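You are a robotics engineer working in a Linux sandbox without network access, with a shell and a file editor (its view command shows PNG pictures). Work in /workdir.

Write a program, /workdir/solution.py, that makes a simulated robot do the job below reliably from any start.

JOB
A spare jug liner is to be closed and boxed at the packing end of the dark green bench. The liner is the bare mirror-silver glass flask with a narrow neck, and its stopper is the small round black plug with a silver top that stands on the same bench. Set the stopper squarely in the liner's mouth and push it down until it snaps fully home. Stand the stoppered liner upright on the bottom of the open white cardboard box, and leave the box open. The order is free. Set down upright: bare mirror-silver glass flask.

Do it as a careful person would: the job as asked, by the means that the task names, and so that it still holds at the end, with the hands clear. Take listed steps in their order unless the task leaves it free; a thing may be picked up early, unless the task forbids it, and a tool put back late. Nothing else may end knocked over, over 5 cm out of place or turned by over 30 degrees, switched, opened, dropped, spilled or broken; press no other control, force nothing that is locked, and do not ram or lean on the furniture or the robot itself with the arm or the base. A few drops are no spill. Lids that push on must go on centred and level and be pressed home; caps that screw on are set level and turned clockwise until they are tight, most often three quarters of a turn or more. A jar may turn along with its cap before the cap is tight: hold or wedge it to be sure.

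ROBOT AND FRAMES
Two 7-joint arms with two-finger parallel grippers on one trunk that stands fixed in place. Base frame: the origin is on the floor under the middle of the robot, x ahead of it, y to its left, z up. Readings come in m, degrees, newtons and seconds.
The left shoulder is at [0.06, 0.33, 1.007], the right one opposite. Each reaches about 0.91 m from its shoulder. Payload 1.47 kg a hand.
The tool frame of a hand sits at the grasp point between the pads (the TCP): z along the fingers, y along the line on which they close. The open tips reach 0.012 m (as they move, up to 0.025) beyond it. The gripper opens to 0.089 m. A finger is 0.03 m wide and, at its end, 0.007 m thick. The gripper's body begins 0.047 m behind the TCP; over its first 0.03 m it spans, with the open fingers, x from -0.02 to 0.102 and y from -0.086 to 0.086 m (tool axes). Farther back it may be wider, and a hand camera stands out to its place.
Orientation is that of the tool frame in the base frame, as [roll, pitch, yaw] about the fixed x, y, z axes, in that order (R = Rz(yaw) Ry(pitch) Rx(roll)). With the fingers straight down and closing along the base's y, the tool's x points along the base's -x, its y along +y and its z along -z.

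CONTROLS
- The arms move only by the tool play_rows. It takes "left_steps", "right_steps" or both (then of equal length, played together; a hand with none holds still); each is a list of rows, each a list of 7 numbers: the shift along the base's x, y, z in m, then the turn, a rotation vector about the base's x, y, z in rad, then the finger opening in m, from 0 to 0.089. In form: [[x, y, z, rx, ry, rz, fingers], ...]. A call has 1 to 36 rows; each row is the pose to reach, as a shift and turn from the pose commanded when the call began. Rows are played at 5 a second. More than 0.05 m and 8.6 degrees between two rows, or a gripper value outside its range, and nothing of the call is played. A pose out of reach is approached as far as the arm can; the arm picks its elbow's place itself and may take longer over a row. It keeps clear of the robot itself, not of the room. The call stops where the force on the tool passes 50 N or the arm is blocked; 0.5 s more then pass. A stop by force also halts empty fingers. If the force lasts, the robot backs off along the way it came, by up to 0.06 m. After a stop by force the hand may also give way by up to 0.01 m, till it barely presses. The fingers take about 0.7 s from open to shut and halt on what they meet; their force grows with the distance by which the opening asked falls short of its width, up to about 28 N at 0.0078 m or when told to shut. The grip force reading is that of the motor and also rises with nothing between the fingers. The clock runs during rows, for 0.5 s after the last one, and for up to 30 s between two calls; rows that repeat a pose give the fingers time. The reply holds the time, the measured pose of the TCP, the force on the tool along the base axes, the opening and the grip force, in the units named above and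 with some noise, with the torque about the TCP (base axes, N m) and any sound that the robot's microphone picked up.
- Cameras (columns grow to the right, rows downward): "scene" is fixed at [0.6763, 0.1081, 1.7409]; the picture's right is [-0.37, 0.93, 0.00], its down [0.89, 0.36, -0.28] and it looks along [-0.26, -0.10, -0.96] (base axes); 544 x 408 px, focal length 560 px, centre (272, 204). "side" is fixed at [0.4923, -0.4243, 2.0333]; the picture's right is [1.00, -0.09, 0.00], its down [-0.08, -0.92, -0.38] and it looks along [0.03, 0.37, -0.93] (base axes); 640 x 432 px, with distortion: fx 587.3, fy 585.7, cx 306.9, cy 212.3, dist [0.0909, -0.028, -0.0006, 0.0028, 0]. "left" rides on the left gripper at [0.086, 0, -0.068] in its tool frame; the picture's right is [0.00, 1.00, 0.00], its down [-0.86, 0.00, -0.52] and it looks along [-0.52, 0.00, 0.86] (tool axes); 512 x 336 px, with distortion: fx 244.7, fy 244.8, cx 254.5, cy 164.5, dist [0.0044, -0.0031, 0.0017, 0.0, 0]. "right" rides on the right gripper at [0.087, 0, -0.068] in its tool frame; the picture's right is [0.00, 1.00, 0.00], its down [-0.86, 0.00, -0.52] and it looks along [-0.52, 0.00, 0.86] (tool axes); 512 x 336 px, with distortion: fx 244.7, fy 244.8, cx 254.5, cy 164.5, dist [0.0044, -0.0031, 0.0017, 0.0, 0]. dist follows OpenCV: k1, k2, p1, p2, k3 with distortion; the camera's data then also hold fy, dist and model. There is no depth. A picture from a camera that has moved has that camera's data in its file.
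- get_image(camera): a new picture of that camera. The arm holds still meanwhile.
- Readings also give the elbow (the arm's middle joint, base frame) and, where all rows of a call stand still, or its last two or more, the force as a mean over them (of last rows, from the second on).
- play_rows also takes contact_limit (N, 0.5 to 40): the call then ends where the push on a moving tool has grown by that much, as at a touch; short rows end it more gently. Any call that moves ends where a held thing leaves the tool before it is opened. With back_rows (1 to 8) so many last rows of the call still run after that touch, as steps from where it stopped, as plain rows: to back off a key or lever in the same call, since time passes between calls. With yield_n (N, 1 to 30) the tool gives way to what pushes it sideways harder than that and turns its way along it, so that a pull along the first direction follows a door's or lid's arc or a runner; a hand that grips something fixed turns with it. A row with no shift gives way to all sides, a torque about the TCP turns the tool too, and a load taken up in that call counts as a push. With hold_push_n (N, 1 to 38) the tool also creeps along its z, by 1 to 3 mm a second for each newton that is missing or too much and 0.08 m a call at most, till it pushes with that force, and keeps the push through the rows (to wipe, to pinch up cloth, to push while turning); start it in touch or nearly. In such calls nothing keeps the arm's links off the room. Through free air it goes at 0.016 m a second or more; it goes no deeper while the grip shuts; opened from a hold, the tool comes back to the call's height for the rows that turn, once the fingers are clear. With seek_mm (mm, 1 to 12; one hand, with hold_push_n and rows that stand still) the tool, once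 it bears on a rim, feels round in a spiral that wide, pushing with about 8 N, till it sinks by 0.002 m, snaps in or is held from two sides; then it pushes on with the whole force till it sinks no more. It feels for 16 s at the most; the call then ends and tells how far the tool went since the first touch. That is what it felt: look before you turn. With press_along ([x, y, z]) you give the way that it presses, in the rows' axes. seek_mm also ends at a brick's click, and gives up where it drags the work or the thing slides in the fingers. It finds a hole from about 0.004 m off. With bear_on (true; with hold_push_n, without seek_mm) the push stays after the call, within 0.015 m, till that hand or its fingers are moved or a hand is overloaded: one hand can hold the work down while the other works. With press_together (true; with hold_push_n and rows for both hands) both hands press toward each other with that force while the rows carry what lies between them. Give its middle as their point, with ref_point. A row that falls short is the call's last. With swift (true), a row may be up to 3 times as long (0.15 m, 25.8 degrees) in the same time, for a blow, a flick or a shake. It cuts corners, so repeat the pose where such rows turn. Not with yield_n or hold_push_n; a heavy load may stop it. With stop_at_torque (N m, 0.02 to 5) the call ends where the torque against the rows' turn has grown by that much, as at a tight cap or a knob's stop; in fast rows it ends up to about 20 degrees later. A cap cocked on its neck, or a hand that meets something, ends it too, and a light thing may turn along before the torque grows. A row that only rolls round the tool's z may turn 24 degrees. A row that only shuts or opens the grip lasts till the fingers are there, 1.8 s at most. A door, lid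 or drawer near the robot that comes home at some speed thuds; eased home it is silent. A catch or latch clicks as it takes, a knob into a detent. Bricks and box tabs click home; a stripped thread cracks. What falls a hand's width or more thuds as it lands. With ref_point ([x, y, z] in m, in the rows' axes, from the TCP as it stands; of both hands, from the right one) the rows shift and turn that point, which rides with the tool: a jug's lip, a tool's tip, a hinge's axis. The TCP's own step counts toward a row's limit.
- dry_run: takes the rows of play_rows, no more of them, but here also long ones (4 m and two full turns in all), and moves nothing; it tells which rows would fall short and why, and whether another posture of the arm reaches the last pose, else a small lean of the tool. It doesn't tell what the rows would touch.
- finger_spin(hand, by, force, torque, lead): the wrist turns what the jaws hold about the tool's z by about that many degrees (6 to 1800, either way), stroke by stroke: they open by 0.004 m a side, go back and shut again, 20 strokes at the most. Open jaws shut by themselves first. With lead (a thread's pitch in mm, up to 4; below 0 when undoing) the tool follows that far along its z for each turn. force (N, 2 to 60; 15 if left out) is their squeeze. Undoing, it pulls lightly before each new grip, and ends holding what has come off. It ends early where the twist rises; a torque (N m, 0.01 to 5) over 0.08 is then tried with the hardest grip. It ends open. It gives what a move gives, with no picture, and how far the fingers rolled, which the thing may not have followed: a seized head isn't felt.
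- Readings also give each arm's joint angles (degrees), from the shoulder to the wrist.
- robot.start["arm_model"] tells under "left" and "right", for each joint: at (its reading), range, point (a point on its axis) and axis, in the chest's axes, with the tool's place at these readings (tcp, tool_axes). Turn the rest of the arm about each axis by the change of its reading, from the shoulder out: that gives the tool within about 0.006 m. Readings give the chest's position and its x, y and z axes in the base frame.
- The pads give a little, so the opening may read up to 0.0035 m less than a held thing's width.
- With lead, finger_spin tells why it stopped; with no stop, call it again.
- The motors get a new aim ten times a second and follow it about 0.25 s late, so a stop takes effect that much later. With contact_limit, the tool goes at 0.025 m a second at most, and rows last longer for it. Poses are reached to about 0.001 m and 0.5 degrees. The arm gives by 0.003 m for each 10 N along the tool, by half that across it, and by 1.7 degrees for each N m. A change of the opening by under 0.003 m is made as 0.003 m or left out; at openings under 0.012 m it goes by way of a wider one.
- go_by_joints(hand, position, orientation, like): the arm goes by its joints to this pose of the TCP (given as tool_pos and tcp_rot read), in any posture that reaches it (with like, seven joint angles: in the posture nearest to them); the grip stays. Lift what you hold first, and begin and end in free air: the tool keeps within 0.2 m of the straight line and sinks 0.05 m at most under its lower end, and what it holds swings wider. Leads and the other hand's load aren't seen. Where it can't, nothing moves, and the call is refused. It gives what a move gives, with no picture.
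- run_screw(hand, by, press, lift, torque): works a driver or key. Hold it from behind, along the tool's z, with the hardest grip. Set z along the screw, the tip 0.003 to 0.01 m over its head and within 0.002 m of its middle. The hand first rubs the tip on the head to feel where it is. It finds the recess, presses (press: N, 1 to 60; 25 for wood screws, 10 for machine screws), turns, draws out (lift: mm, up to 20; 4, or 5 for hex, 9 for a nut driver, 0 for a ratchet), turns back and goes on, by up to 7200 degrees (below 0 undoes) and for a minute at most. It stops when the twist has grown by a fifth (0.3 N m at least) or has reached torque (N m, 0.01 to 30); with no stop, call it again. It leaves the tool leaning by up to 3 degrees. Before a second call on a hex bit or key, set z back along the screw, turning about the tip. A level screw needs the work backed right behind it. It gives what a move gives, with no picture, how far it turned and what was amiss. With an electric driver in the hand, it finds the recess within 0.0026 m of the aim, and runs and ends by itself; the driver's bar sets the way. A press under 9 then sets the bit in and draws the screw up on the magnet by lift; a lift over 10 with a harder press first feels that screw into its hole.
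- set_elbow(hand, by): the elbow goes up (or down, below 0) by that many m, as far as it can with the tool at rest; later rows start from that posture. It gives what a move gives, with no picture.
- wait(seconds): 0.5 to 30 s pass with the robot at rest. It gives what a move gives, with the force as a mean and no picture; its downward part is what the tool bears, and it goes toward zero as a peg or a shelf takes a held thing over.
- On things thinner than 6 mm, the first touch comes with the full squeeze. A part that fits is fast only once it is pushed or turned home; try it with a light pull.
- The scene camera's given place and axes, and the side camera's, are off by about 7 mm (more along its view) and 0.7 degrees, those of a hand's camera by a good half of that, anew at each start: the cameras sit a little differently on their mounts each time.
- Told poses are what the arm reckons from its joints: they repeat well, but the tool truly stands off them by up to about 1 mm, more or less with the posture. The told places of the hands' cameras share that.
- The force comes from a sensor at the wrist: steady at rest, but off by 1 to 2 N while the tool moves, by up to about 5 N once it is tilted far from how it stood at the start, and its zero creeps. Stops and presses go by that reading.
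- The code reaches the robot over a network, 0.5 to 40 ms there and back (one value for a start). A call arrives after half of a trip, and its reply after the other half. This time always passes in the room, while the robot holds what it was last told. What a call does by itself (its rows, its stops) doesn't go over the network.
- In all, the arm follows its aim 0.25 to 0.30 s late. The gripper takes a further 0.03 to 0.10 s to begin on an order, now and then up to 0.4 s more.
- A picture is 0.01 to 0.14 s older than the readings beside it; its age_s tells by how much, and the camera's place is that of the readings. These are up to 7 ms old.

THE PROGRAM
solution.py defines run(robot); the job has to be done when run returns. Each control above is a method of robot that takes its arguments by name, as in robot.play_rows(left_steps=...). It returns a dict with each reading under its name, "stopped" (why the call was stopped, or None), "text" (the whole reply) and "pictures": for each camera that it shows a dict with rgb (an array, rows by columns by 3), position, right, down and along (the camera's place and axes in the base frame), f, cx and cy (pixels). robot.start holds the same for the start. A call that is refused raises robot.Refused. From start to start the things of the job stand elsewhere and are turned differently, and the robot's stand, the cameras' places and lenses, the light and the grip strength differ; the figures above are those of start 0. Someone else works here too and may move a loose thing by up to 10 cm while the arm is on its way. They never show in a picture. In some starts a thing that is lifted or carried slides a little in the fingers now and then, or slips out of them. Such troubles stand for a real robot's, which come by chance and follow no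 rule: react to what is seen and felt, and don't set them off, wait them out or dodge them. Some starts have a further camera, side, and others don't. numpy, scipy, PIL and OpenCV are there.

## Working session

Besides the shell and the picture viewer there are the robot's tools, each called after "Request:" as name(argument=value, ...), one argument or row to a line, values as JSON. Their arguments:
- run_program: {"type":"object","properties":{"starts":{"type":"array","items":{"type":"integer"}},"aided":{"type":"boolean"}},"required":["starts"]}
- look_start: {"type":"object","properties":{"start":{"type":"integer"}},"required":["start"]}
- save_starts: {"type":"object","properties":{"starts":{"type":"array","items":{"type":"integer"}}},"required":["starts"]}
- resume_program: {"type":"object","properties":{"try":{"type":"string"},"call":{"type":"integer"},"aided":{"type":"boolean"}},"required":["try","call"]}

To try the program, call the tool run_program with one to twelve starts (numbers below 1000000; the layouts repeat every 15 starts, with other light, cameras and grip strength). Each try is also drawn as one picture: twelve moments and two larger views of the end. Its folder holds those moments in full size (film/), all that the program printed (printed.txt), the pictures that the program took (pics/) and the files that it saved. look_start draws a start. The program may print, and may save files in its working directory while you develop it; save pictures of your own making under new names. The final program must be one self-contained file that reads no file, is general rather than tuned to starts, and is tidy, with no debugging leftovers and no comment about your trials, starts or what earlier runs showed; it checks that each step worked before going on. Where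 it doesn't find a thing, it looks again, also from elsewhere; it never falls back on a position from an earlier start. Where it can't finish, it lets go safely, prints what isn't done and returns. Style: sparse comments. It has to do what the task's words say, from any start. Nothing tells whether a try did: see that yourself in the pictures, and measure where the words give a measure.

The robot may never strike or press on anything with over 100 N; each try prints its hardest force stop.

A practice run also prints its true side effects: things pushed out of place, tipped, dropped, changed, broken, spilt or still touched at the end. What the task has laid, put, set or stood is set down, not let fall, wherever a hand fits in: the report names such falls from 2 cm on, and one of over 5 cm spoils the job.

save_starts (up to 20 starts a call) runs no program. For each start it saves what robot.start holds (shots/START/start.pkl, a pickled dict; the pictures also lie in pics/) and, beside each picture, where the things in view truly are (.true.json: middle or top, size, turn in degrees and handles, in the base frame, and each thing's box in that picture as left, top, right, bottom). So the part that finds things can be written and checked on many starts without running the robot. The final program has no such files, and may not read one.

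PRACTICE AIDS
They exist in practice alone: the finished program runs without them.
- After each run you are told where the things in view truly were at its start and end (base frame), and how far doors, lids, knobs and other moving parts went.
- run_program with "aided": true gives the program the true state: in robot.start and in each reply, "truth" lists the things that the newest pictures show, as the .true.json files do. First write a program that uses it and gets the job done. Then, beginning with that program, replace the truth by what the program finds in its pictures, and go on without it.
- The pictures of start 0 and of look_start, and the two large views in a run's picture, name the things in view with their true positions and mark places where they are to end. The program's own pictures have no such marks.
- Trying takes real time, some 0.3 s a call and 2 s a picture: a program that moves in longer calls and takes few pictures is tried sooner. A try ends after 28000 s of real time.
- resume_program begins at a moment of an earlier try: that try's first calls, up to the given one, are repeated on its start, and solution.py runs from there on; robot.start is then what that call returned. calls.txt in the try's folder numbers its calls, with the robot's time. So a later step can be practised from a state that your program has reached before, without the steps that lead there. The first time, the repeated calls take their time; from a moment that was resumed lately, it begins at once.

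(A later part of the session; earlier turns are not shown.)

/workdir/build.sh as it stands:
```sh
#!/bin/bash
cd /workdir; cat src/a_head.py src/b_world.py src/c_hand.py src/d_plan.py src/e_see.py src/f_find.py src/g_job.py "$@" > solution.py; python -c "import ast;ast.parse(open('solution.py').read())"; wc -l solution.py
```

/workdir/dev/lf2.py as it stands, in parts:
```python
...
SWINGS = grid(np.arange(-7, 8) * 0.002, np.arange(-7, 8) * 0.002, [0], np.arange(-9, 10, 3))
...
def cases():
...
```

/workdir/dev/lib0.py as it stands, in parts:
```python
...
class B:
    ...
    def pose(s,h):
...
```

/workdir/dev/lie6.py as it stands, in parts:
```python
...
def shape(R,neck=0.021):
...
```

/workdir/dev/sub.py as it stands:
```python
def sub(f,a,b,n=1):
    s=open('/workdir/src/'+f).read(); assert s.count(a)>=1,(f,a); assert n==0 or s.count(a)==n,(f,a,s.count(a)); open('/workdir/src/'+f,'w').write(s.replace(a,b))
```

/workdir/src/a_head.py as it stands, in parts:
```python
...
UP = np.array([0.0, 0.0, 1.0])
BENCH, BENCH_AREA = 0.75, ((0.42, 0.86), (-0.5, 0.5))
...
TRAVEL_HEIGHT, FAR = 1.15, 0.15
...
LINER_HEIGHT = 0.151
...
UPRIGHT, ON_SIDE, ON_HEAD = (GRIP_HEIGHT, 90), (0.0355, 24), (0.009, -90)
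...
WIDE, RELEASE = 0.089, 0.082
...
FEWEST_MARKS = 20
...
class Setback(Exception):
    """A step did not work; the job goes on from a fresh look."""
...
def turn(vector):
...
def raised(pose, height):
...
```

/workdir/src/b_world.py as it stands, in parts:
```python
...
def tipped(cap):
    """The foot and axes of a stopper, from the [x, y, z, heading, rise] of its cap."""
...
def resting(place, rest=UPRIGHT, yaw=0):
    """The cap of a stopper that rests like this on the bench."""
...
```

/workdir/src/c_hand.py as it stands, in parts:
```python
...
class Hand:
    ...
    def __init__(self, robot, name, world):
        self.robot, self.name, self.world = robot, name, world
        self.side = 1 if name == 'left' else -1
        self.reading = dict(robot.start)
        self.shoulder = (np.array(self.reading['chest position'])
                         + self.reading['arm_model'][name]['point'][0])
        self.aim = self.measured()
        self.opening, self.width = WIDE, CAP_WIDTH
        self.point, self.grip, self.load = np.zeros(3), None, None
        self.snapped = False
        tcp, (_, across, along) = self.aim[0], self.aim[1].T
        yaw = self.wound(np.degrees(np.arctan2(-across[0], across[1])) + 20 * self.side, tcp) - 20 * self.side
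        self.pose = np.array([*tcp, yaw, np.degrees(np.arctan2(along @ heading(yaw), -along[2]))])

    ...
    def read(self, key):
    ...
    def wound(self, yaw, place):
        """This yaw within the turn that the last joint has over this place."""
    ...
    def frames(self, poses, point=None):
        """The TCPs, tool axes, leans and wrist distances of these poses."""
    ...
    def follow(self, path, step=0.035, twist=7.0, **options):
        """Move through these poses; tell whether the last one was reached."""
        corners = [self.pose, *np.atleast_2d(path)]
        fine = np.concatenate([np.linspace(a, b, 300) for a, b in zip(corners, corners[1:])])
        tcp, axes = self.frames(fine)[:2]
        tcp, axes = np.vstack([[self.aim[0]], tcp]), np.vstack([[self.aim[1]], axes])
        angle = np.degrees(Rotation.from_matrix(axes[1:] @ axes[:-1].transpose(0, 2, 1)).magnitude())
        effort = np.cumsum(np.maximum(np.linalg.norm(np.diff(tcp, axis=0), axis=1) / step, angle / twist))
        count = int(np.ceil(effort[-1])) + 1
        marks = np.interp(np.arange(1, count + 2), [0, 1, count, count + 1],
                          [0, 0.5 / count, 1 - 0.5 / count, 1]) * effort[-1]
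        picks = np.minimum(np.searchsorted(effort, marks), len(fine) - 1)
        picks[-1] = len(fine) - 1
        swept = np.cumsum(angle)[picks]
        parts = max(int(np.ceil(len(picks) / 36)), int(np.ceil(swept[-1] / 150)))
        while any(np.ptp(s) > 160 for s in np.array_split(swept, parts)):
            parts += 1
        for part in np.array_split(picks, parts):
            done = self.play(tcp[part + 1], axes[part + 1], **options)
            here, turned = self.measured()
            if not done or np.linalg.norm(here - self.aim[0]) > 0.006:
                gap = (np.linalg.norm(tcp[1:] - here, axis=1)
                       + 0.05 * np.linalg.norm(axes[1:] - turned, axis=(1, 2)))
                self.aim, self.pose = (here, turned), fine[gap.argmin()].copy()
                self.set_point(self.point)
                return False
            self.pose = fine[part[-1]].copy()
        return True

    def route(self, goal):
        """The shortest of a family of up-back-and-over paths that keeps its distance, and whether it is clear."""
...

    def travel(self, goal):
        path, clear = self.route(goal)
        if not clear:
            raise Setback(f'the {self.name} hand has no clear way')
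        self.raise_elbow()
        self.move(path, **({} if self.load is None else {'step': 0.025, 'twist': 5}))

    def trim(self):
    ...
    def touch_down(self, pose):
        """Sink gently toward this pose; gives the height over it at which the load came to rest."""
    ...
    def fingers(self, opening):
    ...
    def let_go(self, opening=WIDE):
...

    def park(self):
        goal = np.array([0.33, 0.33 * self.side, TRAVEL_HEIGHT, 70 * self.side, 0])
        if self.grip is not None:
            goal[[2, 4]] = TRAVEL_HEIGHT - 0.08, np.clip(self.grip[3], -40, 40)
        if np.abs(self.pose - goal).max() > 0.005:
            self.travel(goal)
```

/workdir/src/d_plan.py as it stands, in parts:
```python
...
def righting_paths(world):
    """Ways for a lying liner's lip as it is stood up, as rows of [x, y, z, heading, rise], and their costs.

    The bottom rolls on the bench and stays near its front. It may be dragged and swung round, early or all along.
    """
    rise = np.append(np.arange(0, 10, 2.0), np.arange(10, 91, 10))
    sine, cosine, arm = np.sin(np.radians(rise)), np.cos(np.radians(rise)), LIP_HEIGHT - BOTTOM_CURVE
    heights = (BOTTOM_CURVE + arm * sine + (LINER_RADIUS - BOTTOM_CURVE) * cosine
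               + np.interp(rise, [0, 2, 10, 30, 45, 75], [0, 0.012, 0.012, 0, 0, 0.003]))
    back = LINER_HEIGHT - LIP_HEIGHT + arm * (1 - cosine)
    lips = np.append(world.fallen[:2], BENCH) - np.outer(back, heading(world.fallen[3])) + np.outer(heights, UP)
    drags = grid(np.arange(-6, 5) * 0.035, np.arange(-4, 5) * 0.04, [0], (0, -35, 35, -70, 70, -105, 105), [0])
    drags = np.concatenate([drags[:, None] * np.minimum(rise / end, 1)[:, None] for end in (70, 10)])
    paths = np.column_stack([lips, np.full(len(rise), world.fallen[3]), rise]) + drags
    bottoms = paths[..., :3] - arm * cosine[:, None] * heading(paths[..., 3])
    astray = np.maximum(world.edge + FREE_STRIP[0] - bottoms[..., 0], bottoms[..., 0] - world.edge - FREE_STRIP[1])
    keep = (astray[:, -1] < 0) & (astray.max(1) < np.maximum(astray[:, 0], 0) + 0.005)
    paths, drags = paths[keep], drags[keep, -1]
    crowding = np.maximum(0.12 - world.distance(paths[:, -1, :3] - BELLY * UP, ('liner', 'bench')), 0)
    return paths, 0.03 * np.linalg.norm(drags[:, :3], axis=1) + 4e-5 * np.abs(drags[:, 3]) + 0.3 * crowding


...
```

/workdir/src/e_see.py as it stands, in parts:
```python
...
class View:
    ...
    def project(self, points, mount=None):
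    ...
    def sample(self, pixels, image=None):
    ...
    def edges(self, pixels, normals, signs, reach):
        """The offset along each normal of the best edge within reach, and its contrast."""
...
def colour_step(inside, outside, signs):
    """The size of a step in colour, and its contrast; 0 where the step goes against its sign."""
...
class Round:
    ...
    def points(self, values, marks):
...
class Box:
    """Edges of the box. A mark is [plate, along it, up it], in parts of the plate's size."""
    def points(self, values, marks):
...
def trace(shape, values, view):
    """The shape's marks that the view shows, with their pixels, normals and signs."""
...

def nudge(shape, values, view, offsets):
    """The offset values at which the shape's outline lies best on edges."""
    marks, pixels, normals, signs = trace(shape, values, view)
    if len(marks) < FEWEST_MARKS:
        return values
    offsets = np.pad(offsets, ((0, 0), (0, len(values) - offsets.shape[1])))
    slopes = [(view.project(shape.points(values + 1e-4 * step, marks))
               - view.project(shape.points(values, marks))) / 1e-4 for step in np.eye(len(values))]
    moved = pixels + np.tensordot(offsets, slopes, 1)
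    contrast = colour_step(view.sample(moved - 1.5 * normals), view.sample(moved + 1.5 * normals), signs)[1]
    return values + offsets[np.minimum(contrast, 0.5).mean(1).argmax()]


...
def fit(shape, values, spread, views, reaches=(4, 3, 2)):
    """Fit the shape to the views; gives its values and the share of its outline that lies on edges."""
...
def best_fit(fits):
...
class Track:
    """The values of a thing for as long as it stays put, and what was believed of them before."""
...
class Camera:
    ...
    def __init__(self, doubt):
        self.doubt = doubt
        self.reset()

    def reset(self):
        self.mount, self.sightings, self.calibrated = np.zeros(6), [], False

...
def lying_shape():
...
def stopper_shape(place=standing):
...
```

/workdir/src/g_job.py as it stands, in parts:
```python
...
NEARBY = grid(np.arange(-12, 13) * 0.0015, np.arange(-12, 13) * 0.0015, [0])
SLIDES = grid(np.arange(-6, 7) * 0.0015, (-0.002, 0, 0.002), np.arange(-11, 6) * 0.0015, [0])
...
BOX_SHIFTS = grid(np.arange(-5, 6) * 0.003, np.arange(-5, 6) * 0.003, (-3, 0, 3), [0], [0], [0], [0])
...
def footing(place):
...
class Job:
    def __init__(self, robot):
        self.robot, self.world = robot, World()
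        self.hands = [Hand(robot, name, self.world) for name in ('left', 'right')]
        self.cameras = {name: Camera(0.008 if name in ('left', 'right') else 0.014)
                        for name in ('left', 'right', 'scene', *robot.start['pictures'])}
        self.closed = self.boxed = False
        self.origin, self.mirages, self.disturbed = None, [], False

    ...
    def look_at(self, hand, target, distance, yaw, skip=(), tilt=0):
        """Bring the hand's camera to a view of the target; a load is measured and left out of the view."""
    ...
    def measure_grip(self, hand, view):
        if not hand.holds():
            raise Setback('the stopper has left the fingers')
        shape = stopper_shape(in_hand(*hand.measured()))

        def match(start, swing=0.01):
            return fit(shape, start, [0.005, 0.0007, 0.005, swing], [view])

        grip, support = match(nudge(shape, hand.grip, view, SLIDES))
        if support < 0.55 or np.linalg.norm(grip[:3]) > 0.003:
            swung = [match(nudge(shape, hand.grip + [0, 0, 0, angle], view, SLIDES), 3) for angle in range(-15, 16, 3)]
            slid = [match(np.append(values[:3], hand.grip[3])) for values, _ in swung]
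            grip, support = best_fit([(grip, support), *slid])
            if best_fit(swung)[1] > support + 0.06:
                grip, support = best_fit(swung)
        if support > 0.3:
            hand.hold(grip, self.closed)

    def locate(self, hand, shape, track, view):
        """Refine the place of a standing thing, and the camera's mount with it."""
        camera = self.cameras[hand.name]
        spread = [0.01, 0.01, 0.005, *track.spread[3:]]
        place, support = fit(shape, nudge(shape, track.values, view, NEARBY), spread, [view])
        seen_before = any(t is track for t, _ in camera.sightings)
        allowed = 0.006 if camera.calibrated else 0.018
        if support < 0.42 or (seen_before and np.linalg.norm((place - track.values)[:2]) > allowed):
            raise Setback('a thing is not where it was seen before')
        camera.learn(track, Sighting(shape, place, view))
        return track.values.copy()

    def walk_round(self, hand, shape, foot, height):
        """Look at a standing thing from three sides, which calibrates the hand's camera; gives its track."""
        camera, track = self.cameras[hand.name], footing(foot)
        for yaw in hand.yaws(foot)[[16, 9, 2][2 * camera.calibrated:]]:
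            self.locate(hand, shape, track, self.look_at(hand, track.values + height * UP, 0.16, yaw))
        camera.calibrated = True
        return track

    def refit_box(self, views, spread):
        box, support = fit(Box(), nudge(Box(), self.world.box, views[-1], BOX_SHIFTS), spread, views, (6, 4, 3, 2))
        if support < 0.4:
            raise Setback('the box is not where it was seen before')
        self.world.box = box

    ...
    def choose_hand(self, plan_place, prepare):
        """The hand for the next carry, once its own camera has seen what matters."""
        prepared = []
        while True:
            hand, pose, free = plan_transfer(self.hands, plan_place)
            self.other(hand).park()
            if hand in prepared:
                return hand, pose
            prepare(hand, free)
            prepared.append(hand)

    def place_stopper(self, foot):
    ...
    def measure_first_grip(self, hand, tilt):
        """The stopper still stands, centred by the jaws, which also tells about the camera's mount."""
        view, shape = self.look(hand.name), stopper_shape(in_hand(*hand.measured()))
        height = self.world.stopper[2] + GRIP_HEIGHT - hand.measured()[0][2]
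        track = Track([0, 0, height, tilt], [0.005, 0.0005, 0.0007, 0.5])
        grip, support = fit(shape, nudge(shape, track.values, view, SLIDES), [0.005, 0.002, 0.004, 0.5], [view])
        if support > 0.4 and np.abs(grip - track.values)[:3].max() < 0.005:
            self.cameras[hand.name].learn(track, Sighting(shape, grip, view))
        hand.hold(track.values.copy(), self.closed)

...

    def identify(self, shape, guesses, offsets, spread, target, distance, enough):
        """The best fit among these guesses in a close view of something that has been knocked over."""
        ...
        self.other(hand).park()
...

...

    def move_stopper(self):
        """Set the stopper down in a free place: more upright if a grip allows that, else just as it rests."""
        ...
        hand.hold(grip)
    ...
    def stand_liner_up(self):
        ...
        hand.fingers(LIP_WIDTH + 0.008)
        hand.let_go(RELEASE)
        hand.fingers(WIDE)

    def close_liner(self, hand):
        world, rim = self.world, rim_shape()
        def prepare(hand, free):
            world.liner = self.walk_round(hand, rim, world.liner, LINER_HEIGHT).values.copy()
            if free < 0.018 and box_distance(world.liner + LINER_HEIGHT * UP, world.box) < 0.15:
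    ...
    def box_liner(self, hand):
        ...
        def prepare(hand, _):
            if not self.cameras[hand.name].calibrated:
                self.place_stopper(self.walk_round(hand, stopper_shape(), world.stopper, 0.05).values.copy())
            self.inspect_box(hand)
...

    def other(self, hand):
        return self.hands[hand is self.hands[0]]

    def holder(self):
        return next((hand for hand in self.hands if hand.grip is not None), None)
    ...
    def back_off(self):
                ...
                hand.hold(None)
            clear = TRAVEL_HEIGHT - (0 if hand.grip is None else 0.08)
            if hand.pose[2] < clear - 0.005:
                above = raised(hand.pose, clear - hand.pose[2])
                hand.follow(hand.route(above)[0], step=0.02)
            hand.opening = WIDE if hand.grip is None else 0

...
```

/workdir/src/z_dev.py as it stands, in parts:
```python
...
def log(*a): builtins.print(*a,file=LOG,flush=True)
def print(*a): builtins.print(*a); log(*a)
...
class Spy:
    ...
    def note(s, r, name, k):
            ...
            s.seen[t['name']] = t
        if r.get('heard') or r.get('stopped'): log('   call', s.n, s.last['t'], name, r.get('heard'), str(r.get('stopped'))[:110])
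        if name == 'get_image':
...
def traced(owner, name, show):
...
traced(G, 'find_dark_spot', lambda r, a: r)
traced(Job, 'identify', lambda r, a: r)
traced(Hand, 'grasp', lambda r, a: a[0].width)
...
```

View /workdir/dev/m1.png

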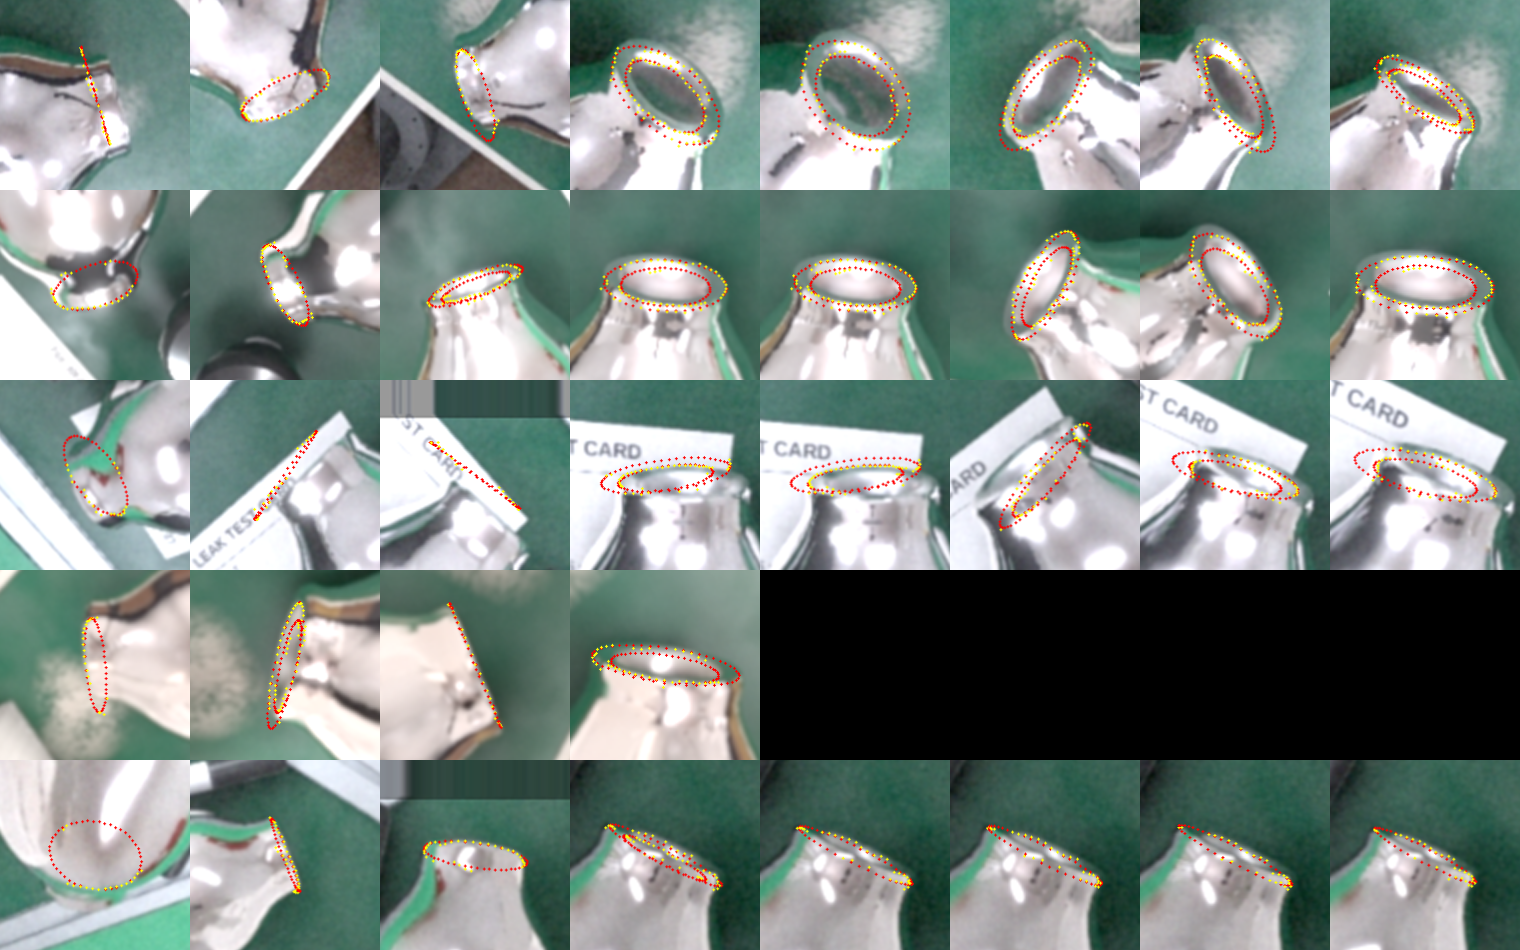

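```bash
cd /workdir/dev; cat > lf3.py <<'EOF'
from lf2 import *
SP=[0.01,0.01,0.001,6]
def edge_scores(shape, values, view, offsets):
    marks, pixels, normals, signs = trace(shape, values, view)
    if len(marks) < FEWEST_MARKS: return np.zeros(len(offsets))
    slopes = [(view.project(shape.points(values + 1e-4 * step, marks)) - view.project(shape.points(values, marks))) / 1e-4 for step in np.eye(len(values))]
    moved = pixels + np.tensordot(offsets, slopes, 1)
    contrast = colour_step(view.sample(moved - 1.5 * normals), view.sample(moved + 1.5 * normals), signs)[1]
    return np.minimum(contrast, 0.5).mean(1)
sh=lying_shape()
for zero in (0,1):
  print('zero mount' if zero else 'calibrated')
  for r,f,c,V in cases():
    if zero:
        for v in V: v.mount=np.zeros(6)
    S=[edge_scores(sh,f,v,SWINGS) for v in V]
    one=[fit(sh,f+SWINGS[s.argmax()],SP,[v],(6,4,3,2))[0] for v,s in zip(V,S)]
    res={}
    for tri in ([(0,1,2),(3,5,6),(4,5,6),(7,5,6),(0,5,6),(0,3,5),(1,3,6),(2,7,5)] if len(V)==8 else [(0,1,2),(1,2,3),(0,1,3),(0,2,3)]):
        vs=[V[i] for i in tri]
        a=fit(sh,f+SWINGS[sum(S[i] for i in tri).argmax()],SP,vs,(6,4,3,2))
        b=best_fit(fit(sh,one[i],SP,vs) for i in tri)
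        m=(np.median([one[i] for i in tri],0),0)
        for k,(val,s) in zip('abm',(a,b,m)):
            d=val[:3]-c
            res.setdefault(k,[]).append(f'{1000*np.linalg.norm(d[:2])-75.5:5.1f}/{np.degrees(np.arctan2(d[1],d[0]))%360:5.1f}/{val[3]:5.1f}/{s:.2f}')
    for k in res: print(r[:3],k,' '.join(res[k]))
EOF
python lf3.py
```

```text
calibrated
051 a   1.0/151.5/150.8/0.54   0.9/149.1/148.8/0.67   0.8/149.2/148.9/0.64   0.6/149.3/150.0/0.63   0.6/149.2/150.1/0.62   0.5/148.8/148.0/0.63   1.0/149.1/148.8/0.69   0.3/148.9/147.2/0.55
051 b   0.9/151.7/151.0/0.53   0.6/149.1/148.2/0.61  -0.7/155.0/153.1/0.51   0.5/148.8/147.0/0.55   0.2/148.9/147.3/0.50   0.4/149.0/148.0/0.61   1.0/149.1/148.8/0.69   0.2/149.0/147.4/0.55
051 m   4.3/153.2/150.8/0.00  -5.8/146.5/146.3/0.00  -0.4/149.2/147.2/0.00   0.2/148.5/147.0/0.00   0.2/148.5/147.2/0.00  -0.4/149.2/147.2/0.00  -6.4/147.2/146.3/0.00   0.1/149.4/147.2/0.00
052 a   0.6/ 65.3/ 65.1/0.58   0.2/ 66.3/ 65.2/0.64   0.2/ 66.3/ 65.3/0.63   0.3/ 66.2/ 65.0/0.65  -0.2/ 65.7/ 64.4/0.69   0.4/ 66.3/ 65.5/0.66   0.0/ 66.5/ 66.9/0.50  -1.3/ 71.6/ 70.1/0.54
052 b  -0.2/ 67.3/ 64.5/0.57   0.2/ 66.3/ 65.0/0.63   0.2/ 66.3/ 65.0/0.62   0.4/ 66.2/ 64.9/0.64  -0.1/ 65.7/ 64.5/0.69   0.5/ 66.1/ 65.2/0.69  -0.3/ 66.5/ 65.8/0.57  -1.4/ 67.7/ 65.3/0.57
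052 m  -0.7/ 66.5/ 64.3/0.00  -0.5/ 66.8/ 66.7/0.00  -0.5/ 66.8/ 66.0/0.00  -0.1/ 66.9/ 69.0/0.00   0.1/ 65.8/ 64.5/0.00  -0.3/ 65.7/ 64.5/0.00  -0.5/ 66.8/ 67.2/0.00  -0.6/ 67.9/ 64.5/0.00
053 a   9.6/359.5/ -1.9/0.53   0.8/  1.6/  1.0/0.69   0.7/  1.6/  0.9/0.72   0.5/  1.8/  1.5/0.69   1.1/  1.7/  0.7/0.58   1.1/  1.4/  0.8/0.67   0.8/  1.6/  1.2/0.71   0.7/  1.9/  1.3/0.69
053 b   8.0/  9.7/  7.6/0.60   0.7/  1.7/  1.7/0.73   0.6/  1.7/  1.5/0.73   0.4/  1.8/  1.5/0.72   1.1/  1.7/  0.5/0.57   1.1/  1.4/  0.7/0.65   0.7/  1.6/  1.2/0.72   0.5/  1.8/  1.4/0.70
053 m   9.6/  8.8/  1.2/0.00   0.7/  1.8/  1.2/0.00   0.7/  1.8/  1.1/0.00   0.5/  2.0/  1.6/0.00   0.7/  2.0/  1.2/0.00   1.0/  1.8/  1.2/0.00   1.0/  1.5/  1.2/0.00   0.5/  2.1/  1.6/0.00
054 a   2.0/231.4/226.1/0.40  -2.5/230.4/230.8/0.39   2.2/231.9/228.8/0.46  -1.9/232.3/232.0/0.41
054 b   1.1/231.6/223.5/0.37  -3.1/223.8/224.2/0.41  -3.5/223.9/224.3/0.36  -3.0/223.6/224.1/0.37
054 m   2.1/231.5/227.5/0.00  -2.1/225.0/224.3/0.00   2.1/231.5/224.3/0.00  -2.1/225.0/227.5/0.00
055 a   2.3/322.6/321.3/0.68   0.2/324.0/322.6/0.60   0.2/324.0/321.9/0.67   0.3/324.0/321.6/0.60   0.2/324.0/322.4/0.56   0.1/324.0/322.5/0.54   1.3/324.3/323.0/0.67   2.1/324.3/322.7/0.58
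055 b   2.1/323.4/322.0/0.68  -0.1/322.2/321.7/0.67  -0.1/322.2/321.7/0.68   0.1/322.2/321.5/0.64   0.2/322.2/321.5/0.57   0.3/322.2/321.5/0.60   1.3/324.1/323.0/0.69   1.1/322.2/321.3/0.63
055 m   2.0/324.0/323.2/0.00   0.2/324.0/322.5/0.00   0.2/322.1/321.4/0.00   0.2/324.0/321.7/0.00   1.4/322.8/322.5/0.00   1.5/322.9/322.6/0.00   0.4/324.0/322.6/0.00   1.2/323.6/321.7/0.00
zero mount
051 a   1.8/149.0/146.9/0.66  -9.0/146.1/149.8/0.46  -1.0/150.6/148.8/0.38  -1.0/150.2/149.1/0.51  -0.2/154.8/152.1/0.49   0.5/149.3/148.2/0.55  -8.9/146.2/149.4/0.57   0.3/149.0/147.6/0.58
051 b   1.7/154.5/153.1/0.57  -8.9/145.6/148.5/0.45  -8.4/147.4/147.9/0.47  -3.2/147.4/147.5/0.55  -0.6/149.6/146.9/0.49   0.9/155.8/154.1/0.46   0.7/149.2/149.6/0.60   0.4/149.0/147.3/0.58
051 m   2.0/154.4/151.4/0.00  -9.1/145.7/148.7/0.00  -8.2/146.2/147.4/0.00  -4.1/148.3/147.0/0.00  -0.8/149.9/148.7/0.00  -1.4/150.6/150.8/0.00  -9.3/146.0/150.8/0.00  -0.8/149.9/147.0/0.00
052 a -10.6/ 57.7/ 60.8/0.34  -5.6/ 68.0/ 68.5/0.40  -5.8/ 67.9/ 68.4/0.39  -5.5/ 67.7/ 68.1/0.36   0.8/ 68.0/ 67.0/0.39  -3.1/ 68.7/ 64.0/0.35  -6.7/ 66.6/ 67.2/0.42  -3.8/ 69.3/ 64.8/0.43
052 b  -4.8/ 70.9/ 63.1/0.36  -6.1/ 67.1/ 67.7/0.41  -6.1/ 67.0/ 67.5/0.39  -6.2/ 67.1/ 67.6/0.38  -7.1/ 66.5/ 67.4/0.42  -4.8/ 68.9/ 64.3/0.39  -6.8/ 66.5/ 67.1/0.45  -4.4/ 69.7/ 64.7/0.41
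052 m  -1.3/ 64.2/ 65.8/0.00  -4.3/ 68.8/ 66.3/0.00  -4.1/ 68.8/ 66.3/0.00  -4.1/ 68.8/ 66.3/0.00  -4.9/ 67.4/ 66.3/0.00  -4.3/ 68.8/ 65.8/0.00  -3.8/ 67.8/ 66.1/0.00  -4.3/ 69.8/ 64.4/0.00
053 a   8.6/  1.6/  0.4/0.54  -0.0/  2.1/  1.2/0.60  -0.1/  2.4/  1.4/0.59  -0.0/  2.8/  0.3/0.57  13.1/ 10.0/  6.5/0.47   0.6/  1.2/  0.4/0.58   8.1/  1.9/  1.1/0.54   7.1/  9.3/  6.5/0.47
053 b   8.5/359.3/ -1.5/0.59   0.3/  2.9/  1.4/0.58   0.1/  2.8/  1.2/0.58   0.0/  3.0/  0.7/0.58   0.9/  3.6/  1.8/0.46   0.6/  1.4/  1.1/0.57  -0.1/  2.3/  2.0/0.58   0.1/  3.3/  1.2/0.54
053 m   9.2/  6.1/  3.7/0.00   0.2/  2.1/  1.8/0.00  -9.0/  4.0/  1.8/0.00  -3.2/  3.6/  1.8/0.00   1.1/  3.4/  1.8/0.00   1.1/  3.4/  1.8/0.00   0.2/  0.9/ -0.3/0.00   1.7/  7.8/  7.2/0.00
054 a   2.0/231.4/226.1/0.40  -2.5/230.4/230.8/0.39   2.2/231.9/228.8/0.46  -1.9/232.3/232.0/0.41
054 b   1.1/231.6/223.5/0.37  -3.1/223.8/224.2/0.41  -3.5/223.9/224.3/0.36  -3.0/223.6/224.1/0.37
054 m   2.1/231.5/227.5/0.00  -2.1/225.0/224.3/0.00   2.1/231.5/224.3/0.00  -2.1/225.0/227.5/0.00
055 a   6.8/326.4/323.0/0.48   3.1/324.4/321.1/0.62   3.2/324.3/321.1/0.62   3.4/324.3/321.0/0.61   4.4/326.6/322.5/0.49   4.1/326.8/322.5/0.46   2.5/326.2/321.4/0.61   5.9/325.7/321.9/0.54
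055 b   6.9/326.4/322.8/0.50   3.3/324.3/321.1/0.65   3.3/324.3/321.1/0.63   3.2/326.2/321.2/0.63   3.2/326.3/321.3/0.55   3.2/326.4/321.5/0.54   2.4/326.3/321.7/0.62   6.3/326.0/322.7/0.58
055 m   4.1/325.0/322.9/0.00   3.7/324.3/321.0/0.00   3.8/324.2/320.9/0.00   3.4/326.2/320.9/0.00   3.8/324.2/321.8/0.00   3.7/324.3/321.8/0.00   3.7/324.3/321.0/0.00   3.5/326.2/321.8/0.00
```

```bash
cd /workdir; python - <<'EOF'
import sys; sys.path.insert(0,'dev')
from sub import sub
# several views in nudge
sub('e_see.py','''def nudge(shape, values, view, offsets):
    """The offset values at which the shape's outline lies best on edges."""
    marks, pixels, normals, signs = trace(shape, values, view)
    if len(marks) < FEWEST_MARKS:
        return values
    offsets = np.pad(offsets, ((0, 0), (0, len(values) - offsets.shape[1])))
    slopes = [(view.project(shape.points(values + 1e-4 * step, marks))
               - view.project(shape.points(values, marks))) / 1e-4 for step in np.eye(len(values))]
    moved = pixels + np.tensordot(offsets, slopes, 1)
    contrast = colour_step(view.sample(moved - 1.5 * normals), view.sample(moved + 1.5 * normals), signs)[1]
    return values + offsets[np.minimum(contrast, 0.5).mean(1).argmax()]
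''','''def nudge(shape, values, views, offsets):
    """The offset values at which the shape's outline lies best on edges."""
    offsets, scores = np.pad(offsets, ((0, 0), (0, len(values) - offsets.shape[1]))), []
    for view in views:
        marks, pixels, normals, signs = trace(shape, values, view)
        if len(marks) >= FEWEST_MARKS:
            slopes = [(view.project(shape.points(values + 1e-4 * step, marks))
                       - view.project(shape.points(values, marks))) / 1e-4 for step in np.eye(len(values))]
            moved = pixels + np.tensordot(offsets, slopes, 1)
            contrast = colour_step(view.sample(moved - 1.5 * normals), view.sample(moved + 1.5 * normals), signs)[1]
            scores.append(np.minimum(contrast, 0.5).mean(1))
    return values + offsets[sum(scores).argmax()] if scores else values
''')
sub('g_job.py','match(nudge(shape, hand.grip, view, SLIDES))','match(nudge(shape, hand.grip, [view], SLIDES))')
sub('g_job.py','''            swung = [match(nudge(shape, hand.grip + [0, 0, 0, angle], view, SLIDES), 3) for angle in range(-15, 16, 3)]
''','''            swung = [match(nudge(shape, hand.grip + [0, 0, 0, angle], [view], SLIDES), 3)
                     for angle in range(-15, 16, 3)]
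''')
sub('g_job.py','nudge(shape, track.values, view, NEARBY)','nudge(shape, track.values, [view], NEARBY)')
sub('g_job.py','''    def refit_box(self, views, spread):
        box, support = fit(Box(), nudge(Box(), self.world.box, views[-1], BOX_SHIFTS), spread, views, (6, 4, 3, 2))
''','''    def refit_box(self, views, spread):
        box, support = fit(Box(), nudge(Box(), self.world.box, views, BOX_SHIFTS), spread, views, (6, 4, 3, 2))
''')
sub('g_job.py','nudge(shape, track.values, view, SLIDES)','nudge(shape, track.values, [view], SLIDES)')
# walk_round takes a track
sub('g_job.py','''    def walk_round(self, hand, shape, foot, height):
        """Look at a standing thing from three sides, which calibrates the hand's camera; gives its track."""
        camera, track = self.cameras[hand.name], footing(foot)
        for yaw in hand.yaws(foot)[[16, 9, 2][2 * camera.calibrated:]]:
            self.locate(hand, shape, track, self.look_at(hand, track.values + height * UP, 0.16, yaw))
        camera.calibrated = True
        return track
''','''    def walk_round(self, hand, shape, track, height):
        """Locate a thing from three sides, which calibrates the hand's camera; after that, one side will do."""
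        camera = self.cameras[hand.name]
        camera.walks += 1
        for yaw in hand.yaws(track.values)[[16, 9, 2][2 * camera.calibrated:]]:
            self.locate(hand, shape, track, self.look_at(hand, track.values[:3] + height * UP, 0.16, yaw))
        camera.calibrated = True
        return track.values.copy()

    def walk_round_stopper(self, hand):
        world = self.world
        if world.tipped is None:
            self.place_stopper(self.walk_round(hand, stopper_shape(), footing(world.stopper), 0.05))
        else:
            track = Track(world.tipped, [0.05, 0.05, 0.001, 8, 3])
            world.tipped = self.walk_round(hand, stopper_shape(tipped), track, 0)
''')
sub('e_see.py','''        self.doubt = doubt
        self.reset()''','''        self.doubt, self.walks = doubt, 0
        self.reset()''')
sub('g_job.py','world.liner = self.walk_round(hand, rim, world.liner, LINER_HEIGHT).values.copy()','world.liner = self.walk_round(hand, rim, footing(world.liner), LINER_HEIGHT)')
sub('g_job.py','self.place_stopper(self.walk_round(hand, stopper_shape(), world.stopper, 0.05).values.copy())','self.walk_round_stopper(hand)')
s=open('src/g_job.py').read()
a=s.index('    def identify('); b=s.index('    def move_stopper(')
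s=s[:a]+'''    def nearest(self, place):
        return max(self.hands, key=lambda hand: hand.side * place[1])

    def locate_fallen(self):
        """The mirror's outline is faint, so it takes a calibrated camera and three views from the mouth's side."""
        shape, mouth = lying_shape(), self.world.fallen
        hand = self.nearest(mouth)
        camera = self.cameras[hand.name]
        if not camera.calibrated and camera.walks < 2:
            self.walk_round_stopper(hand)
        yaws = sorted(hand.wound(mouth[3] + np.array([130, 180, 230]), mouth), key=lambda yaw: abs(yaw - hand.pose[3]))
        views = [self.look_at(hand, mouth[:3], 0.18, yaw, tilt=15) for yaw in yaws]
        values, support = fit(shape, nudge(shape, mouth, views, SWINGS), [0.01, 0.01, 0.001, 6], views, (6, 4, 3, 2))
        if support < 0.33:
            self.mirages.append(mouth[:2])
            raise Setback('the liner does not lie where it seemed to')
        self.world.fallen = values

    def locate_tipped(self):
        """Find out how the stopper rests."""
        world, shape, place = self.world, stopper_shape(tipped), self.world.tipped[:2]
        hand = self.nearest(place)
        guesses = [resting(place), resting(place, ON_HEAD)]
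        guesses += [resting(place, ON_SIDE, yaw) for yaw in range(0, 360, 15)]
        for yaw in hand.yaws(place)[[2, 8, 14]]:
            views = [self.look_at(hand, np.append(place, BENCH + 0.03), 0.18, yaw)]
            cap, support = best_fit(fit(shape, nudge(shape, guess, views, 1.5 * NEARBY), [0.01, 0.01, 0.001, 8, 5],
                                        views, (6, 4, 3, 2)) for guess in guesses)
            if support > 0.45:
                world.stopper, world.tipped = (np.append(cap[:2], BENCH), None) if cap[4] > 60 else (None, cap)
                return
        self.mirages.append(place)
        raise Setback('the stopper does not lie where it seemed to')

'''+s[b:]
s=s.replace('''            self.other(hand).park()
''','').replace('''        self.other(hand).park()
''','')
open('src/g_job.py','w').write(s)
sub('g_job.py','''    def other(self, hand):
        return self.hands[hand is self.hands[0]]

''','')
sub('g_job.py','''        self.cameras = {name''','''        self.hands[0].partner, self.hands[1].partner = self.hands[::-1]
        self.cameras = {name''')
sub('c_hand.py','''        self.robot, self.name, self.world = robot, name, world
''','''        self.robot, self.name, self.world, self.partner = robot, name, world, None
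''')
sub('c_hand.py','''    def travel(self, goal):
        path, clear''','''    def travel(self, goal):
        """Go to a pose over the bench, once the other arm is out of the way."""
        self.partner.park()
        self.go(goal)

    def go(self, goal):
        path, clear''')
sub('c_hand.py','''            self.travel(goal)
''','''            self.go(goal)
''')
sub('c_hand.py','''    def park(self):''','''    def rise(self):
        height = TRAVEL_HEIGHT - (0 if self.grip is None else 0.08) - self.pose[2]
        if height > 0.005:
            self.follow(self.route(raised(self.pose, height))[0], step=0.02)

    def park(self):''')
sub('g_job.py','''            clear = TRAVEL_HEIGHT - (0 if hand.grip is None else 0.08)
            if hand.pose[2] < clear - 0.005:
                above = raised(hand.pose, clear - hand.pose[2])
                hand.follow(hand.route(above)[0], step=0.02)
''','''            hand.rise()
''')
sub('g_job.py','''        hand.let_go(RELEASE)
        hand.fingers(WIDE)
''','''        hand.let_go(RELEASE)
        hand.rise()
        hand.fingers(WIDE)
''')
sub('c_hand.py','''        corners = [self.pose, *np.atleast_2d(path)]
        fine = np.concatenate([np.linspace(a, b, 300) for a, b in zip(corners, corners[1:])])
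        tcp, axes = self.frames(fine)[:2]
        tcp, axes = np.vstack([[self.aim[0]], tcp]), np.vstack([[self.aim[1]], axes])
''','''        corners = [self.pose, self.pose, *np.atleast_2d(path)]
        fine = np.concatenate([np.linspace(a, b, 300) for a, b in zip(corners, corners[1:])])
        tcp, axes = self.frames(np.vstack([self.pose, fine]))[:2]
        astray = np.maximum(1 - np.arange(len(tcp)) / 300, 0)[:, None]
        tcp = tcp + astray * (self.aim[0] - tcp[0])
        axes = turn(astray * Rotation.from_matrix(self.aim[1] @ axes[0].T).as_rotvec()) @ axes
''')
sub('d_plan.py','np.interp(rise, [0, 2, 10, 30, 45, 75], [0, 0.012, 0.012, 0, 0, 0.003])','np.interp(rise, [0, 2, 10, 30, 45, 75, 90], [0, 0.012, 0.012, 0, 0, 0.003, 0.005])')
sub('z_dev.py',"traced(Job, 'identify', lambda r, a: r)","traced(Job, 'locate_fallen', lambda r, a: (a[0].world.fallen, SPY.seen.get('bare glass liner',{}).get('centre')))\ntraced(Job, 'locate_tipped', lambda r, a: (a[0].world.tipped, a[0].world.stopper))\ntraced(Job, 'walk_round', lambda r, a: (a[1].name, r))")
sub('z_dev.py',"        if r.get('heard') or r.get('stopped'): log('   call', s.n, s.last['t'], name, r.get('heard'), str(r.get('stopped'))[:110])","        if r.get('heard') or r.get('stopped'): log('   call', s.n, s.last['t'], name, r.get('heard'), 'tilt', s.seen.get('bare glass liner',{}).get('tilt'), str(r.get('stopped'))[:110])")
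EOF
grep -n "other(\|nudge(" src/[a-g]_*.py | cut -c1-150; sed -n '/def reach_for_lip/,/def close_liner/p' src/g_job.py; ./build.sh src/z_dev.py; awk 'length>120{print FILENAME": "FNR": "length}' src/[a-g]_*.py
```

```text
src/e_see.py:152:def nudge(shape, values, views, offsets):
src/g_job.py:55:        grip, support = match(nudge(shape, hand.grip, [view], SLIDES))
src/g_job.py:57:            swung = [match(nudge(shape, hand.grip + [0, 0, 0, angle], [view], SLIDES), 3)
src/g_job.py:70:        place, support = fit(shape, nudge(shape, track.values, [view], NEARBY), spread, [view])
src/g_job.py:96:        box, support = fit(Box(), nudge(Box(), self.world.box, views, BOX_SHIFTS), spread, views, (6, 4, 3, 2))
src/g_job.py:219:        grip, support = fit(shape, nudge(shape, track.values, [view], SLIDES), [0.005, 0.002, 0.004, 0.5], [view])
src/g_job.py:258:        values, support = fit(shape, nudge(shape, mouth, views, SWINGS), [0.01, 0.01, 0.001, 6], views, (6, 4, 3, 2))
src/g_job.py:272:            cap, support = best_fit(fit(shape, nudge(shape, guess, views, 1.5 * NEARBY), [0.01, 0.01, 0.001, 8, 5],
    def reach_for_lip(self):
        for hand, point, path in plan_righting(self.hands):
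            hand.set_point(point)
            if hand.route(path[0])[1]:
                hand.travel(path[0])
                if hand.reaches(path[1:]):
                    return hand, path
            hand.hold(None)
        raise Setback('no hand has room to stand the liner up')

    def stand_liner_up(self):
        """Take a lying liner by its lip and roll it upright on its round bottom."""
        world = self.world
        self.locate_fallen()
        if world.distance(world.fallen[:3], ('bench', 'box', 'liner')) < 0.13 and not plan_righting(self.hands):
            self.move_stopper()
        hand, path = self.reach_for_lip()
        hand.fingers(RELEASE)
        hand.move(path[1], step=0.008, contact_limit=4)
        hand.grasp("liner's lip", LIP_WIDTH - 0.005, LIP_WIDTH + 0.008)
        hand.move(path[2:], step=0.01, twist=3)
        hand.follow(raised(path[-1], -0.008), step=0.002, contact_limit=3)
        world.fallen, world.liner = None, np.array([*path[-1, :2], BENCH])
        hand.fingers(LIP_WIDTH + 0.008)
        hand.let_go(RELEASE)
        hand.rise()
        hand.fingers(WIDE)

    def close_liner(self, hand):
1686 solution.py
```

```bash
cd /workdir; python - <<'EOF'
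import sys; sys.path.insert(0,'dev')
from sub import sub
sub('g_job.py','hand.follow(raised(path[-1], -0.008), step=0.002, contact_limit=3)','hand.touch_down(raised(path[-1], -0.013))')
EOF
./build.sh src/z_dev.py
```

```text
1686 solution.py
```

Request:
resume_program(
  try="042_start85",
  call=56,
  aided=true,
)

```text
start 85: the program ran to its end; ended at 338 s after 118 calls; force stops 0; side effects: none; picture: runs/056_start85/film.png
truly, at the start (base frame, m): bare glass liner middle [0.592, 0.069, 0.825], turned -108.0 degrees; gift box top [0.702, -0.226, 0.753], turned -22.0 degrees; jug box left flap middle [0.594, -0.183, 0.993], turned to 40.0 degrees (shut -90.0, open 40.0); jug stopper middle [0.6, 0.24, 0.777], turned -90.0 degrees; jug box front flap middle [0.668, -0.314, 0.998], turned to 35.0 degrees (shut -90.0, open 35.0); jug box back flap middle [0.735, -0.144, 1.002], turned to 25.0 degrees (shut -90.0, open 35.0); silicone seal ring middle [0.748, 0.381, 0.922], turned -127.0 degrees; vacuum jug middle [0.743, 0.366, 0.852], turned 70.0 degrees; jug box middle [0.702, -0.226, 0.859], turned -22.0 degrees
truly, at the end (base frame, m): bare glass liner middle [0.703, -0.227, 0.828], turned -151.0 degrees; gift box top [0.702, -0.226, 0.753], turned -22.0 degrees; jug box left flap middle [0.594, -0.183, 0.993], turned to 40.0 degrees (shut -90.0, open 40.0); jug box front flap middle [0.668, -0.314, 0.998], turned to 35.0 degrees (shut -90.0, open 35.0); jug stopper middle [0.703, -0.227, 0.919], turned -88.0 degrees
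truly, parts that move: jug box left flap turns from -90 (shut) to 40 (open) degrees: 40 at the start, 40 to 40 on the way, 40 at the end; jug box front flap turns from -90 (shut) to 35 (open) degrees: 35 at the start, 35 to 35 on the way, 35 at the end; jug box back flap turns from -90 (shut) to 35 (open) degrees: 25 at the start, 25 to 25 on the way, 25 at the end; jug box right flap turns from -90 (shut) to 40 (open) degrees: 40 at the start, 40 to 40 on the way, 40 at the end
Done: the stoppered liner stands upright in the open box.
```

Request:
resume_program(
  try="031_start57",
  call=28,
  aided=true,
)

```text
start 57: the program ran to its end; ended at 412 s after 163 calls; force stops 0; side effects: none; picture: runs/057_start57/film.png
truly, at the start (base frame, m): bare glass liner middle [0.564, 0.005, 0.825], turned 118.0 degrees; gift box top [0.617, -0.202, 0.753], turned 161.0 degrees; jug box right flap middle [0.507, -0.165, 0.993], turned to 40.0 degrees (shut -90.0, open 40.0); jug box back flap middle [0.588, -0.286, 1.002], turned to 25.0 degrees (shut -90.0, open 35.0); jug box front flap middle [0.647, -0.113, 0.998], turned to 35.0 degrees (shut -90.0, open 35.0); jug box middle [0.617, -0.202, 0.859], turned 161.0 degrees; jug box left flap middle [0.727, -0.24, 0.993], turned to 40.0 degrees (shut -90.0, open 40.0); jug stopper middle [0.6, 0.14, 0.777], turned -90.0 degrees
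truly, at the end (base frame, m): bare glass liner middle [0.616, -0.205, 0.828], turned 71.0 degrees; jug box right flap middle [0.507, -0.165, 0.993], turned to 40.0 degrees (shut -90.0, open 40.0); jug box back flap middle [0.588, -0.286, 1.002], turned to 25.0 degrees (shut -90.0, open 35.0); jug stopper middle [0.616, -0.205, 0.919], turned -137.0 degrees; jug box front flap middle [0.647, -0.113, 0.998], turned to 35.0 degrees (shut -90.0, open 35.0); jug box left flap middle [0.727, -0.24, 0.993], turned to 40.0 degrees (shut -90.0, open 40.0); jug box middle [0.617, -0.202, 0.859], turned 161.0 degrees; silicone seal ring middle [0.698, 0.428, 0.922], turned 50.0 degrees
truly, parts that move: jug box right flap turns from -90 (shut) to 40 (open) degrees: 40 at the start, 40 to 40 on the way, 40 at the end; jug box back flap turns from -90 (shut) to 35 (open) degrees: 25 at the start, 25 to 25 on the way, 25 at the end; jug box front flap turns from -90 (shut) to 35 (open) degrees: 35 at the start, 35 to 35 on the way, 35 at the end; jug box left flap turns from -90 (shut) to 40 (open) degrees: 40 at the start, 40 to 40 on the way, 40 at the end
Setback: the left hand has no clear way.
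Done: the stoppered liner stands upright in the open box.
```

Request:
resume_program(
  try="027_start40",
  call=27,
  aided=true,
)

```text
start 40: the program ran to its end; ended at 269 s after 115 calls; force stops 0; side effects: none; picture: runs/058_start40/film.png
truly, at the start (base frame, m): bare glass liner middle [0.592, 0.069, 0.825], turned -108.0 degrees; gift box top [0.702, -0.226, 0.753], turned -22.0 degrees; jug box left flap middle [0.594, -0.183, 0.993], turned to 40.0 degrees (shut -90.0, open 40.0); jug box back flap middle [0.735, -0.144, 1.002], turned to 25.0 degrees (shut -90.0, open 35.0); jug box front flap middle [0.668, -0.314, 0.998], turned to 35.0 degrees (shut -90.0, open 35.0); jug box middle [0.702, -0.226, 0.859], turned -22.0 degrees; jug stopper middle [0.6, 0.24, 0.777], turned -90.0 degrees; jug box right flap middle [0.811, -0.269, 0.993], turned to 40.0 degrees (shut -90.0, open 40.0); silicone seal ring middle [0.748, 0.381, 0.922], turned -127.0 degrees; vacuum jug middle [0.743, 0.366, 0.852], turned 70.0 degrees; vacuum jug's liner middle [0.748, 0.381, 0.844], turned -127.0 degrees; leak test card middle [0.73, 0.2, 0.75], turned -93.0 degrees
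truly, at the end (base frame, m): bare glass liner middle [0.701, -0.227, 0.828], turned -73.0 degrees; gift box top [0.702, -0.226, 0.753], turned -22.0 degrees; jug box left flap middle [0.594, -0.183, 0.993], turned to 40.0 degrees (shut -90.0, open 40.0); jug box front flap middle [0.668, -0.314, 0.998], turned to 35.0 degrees (shut -90.0, open 35.0); jug stopper middle [0.701, -0.227, 0.919], turned -94.0 degrees
truly, parts that move: jug box left flap turns from -90 (shut) to 40 (open) degrees: 40 at the start, 40 to 40 on the way, 40 at the end; jug box back flap turns from -90 (shut) to 35 (open) degrees: 25 at the start, 25 to 25 on the way, 25 at the end; jug box front flap turns from -90 (shut) to 35 (open) degrees: 35 at the start, 35 to 35 on the way, 35 at the end; jug box right flap turns from -90 (shut) to 40 (open) degrees: 40 at the start, 40 to 40 on the way, 40 at the end
Done: the stoppered liner stands upright in the open box.
```

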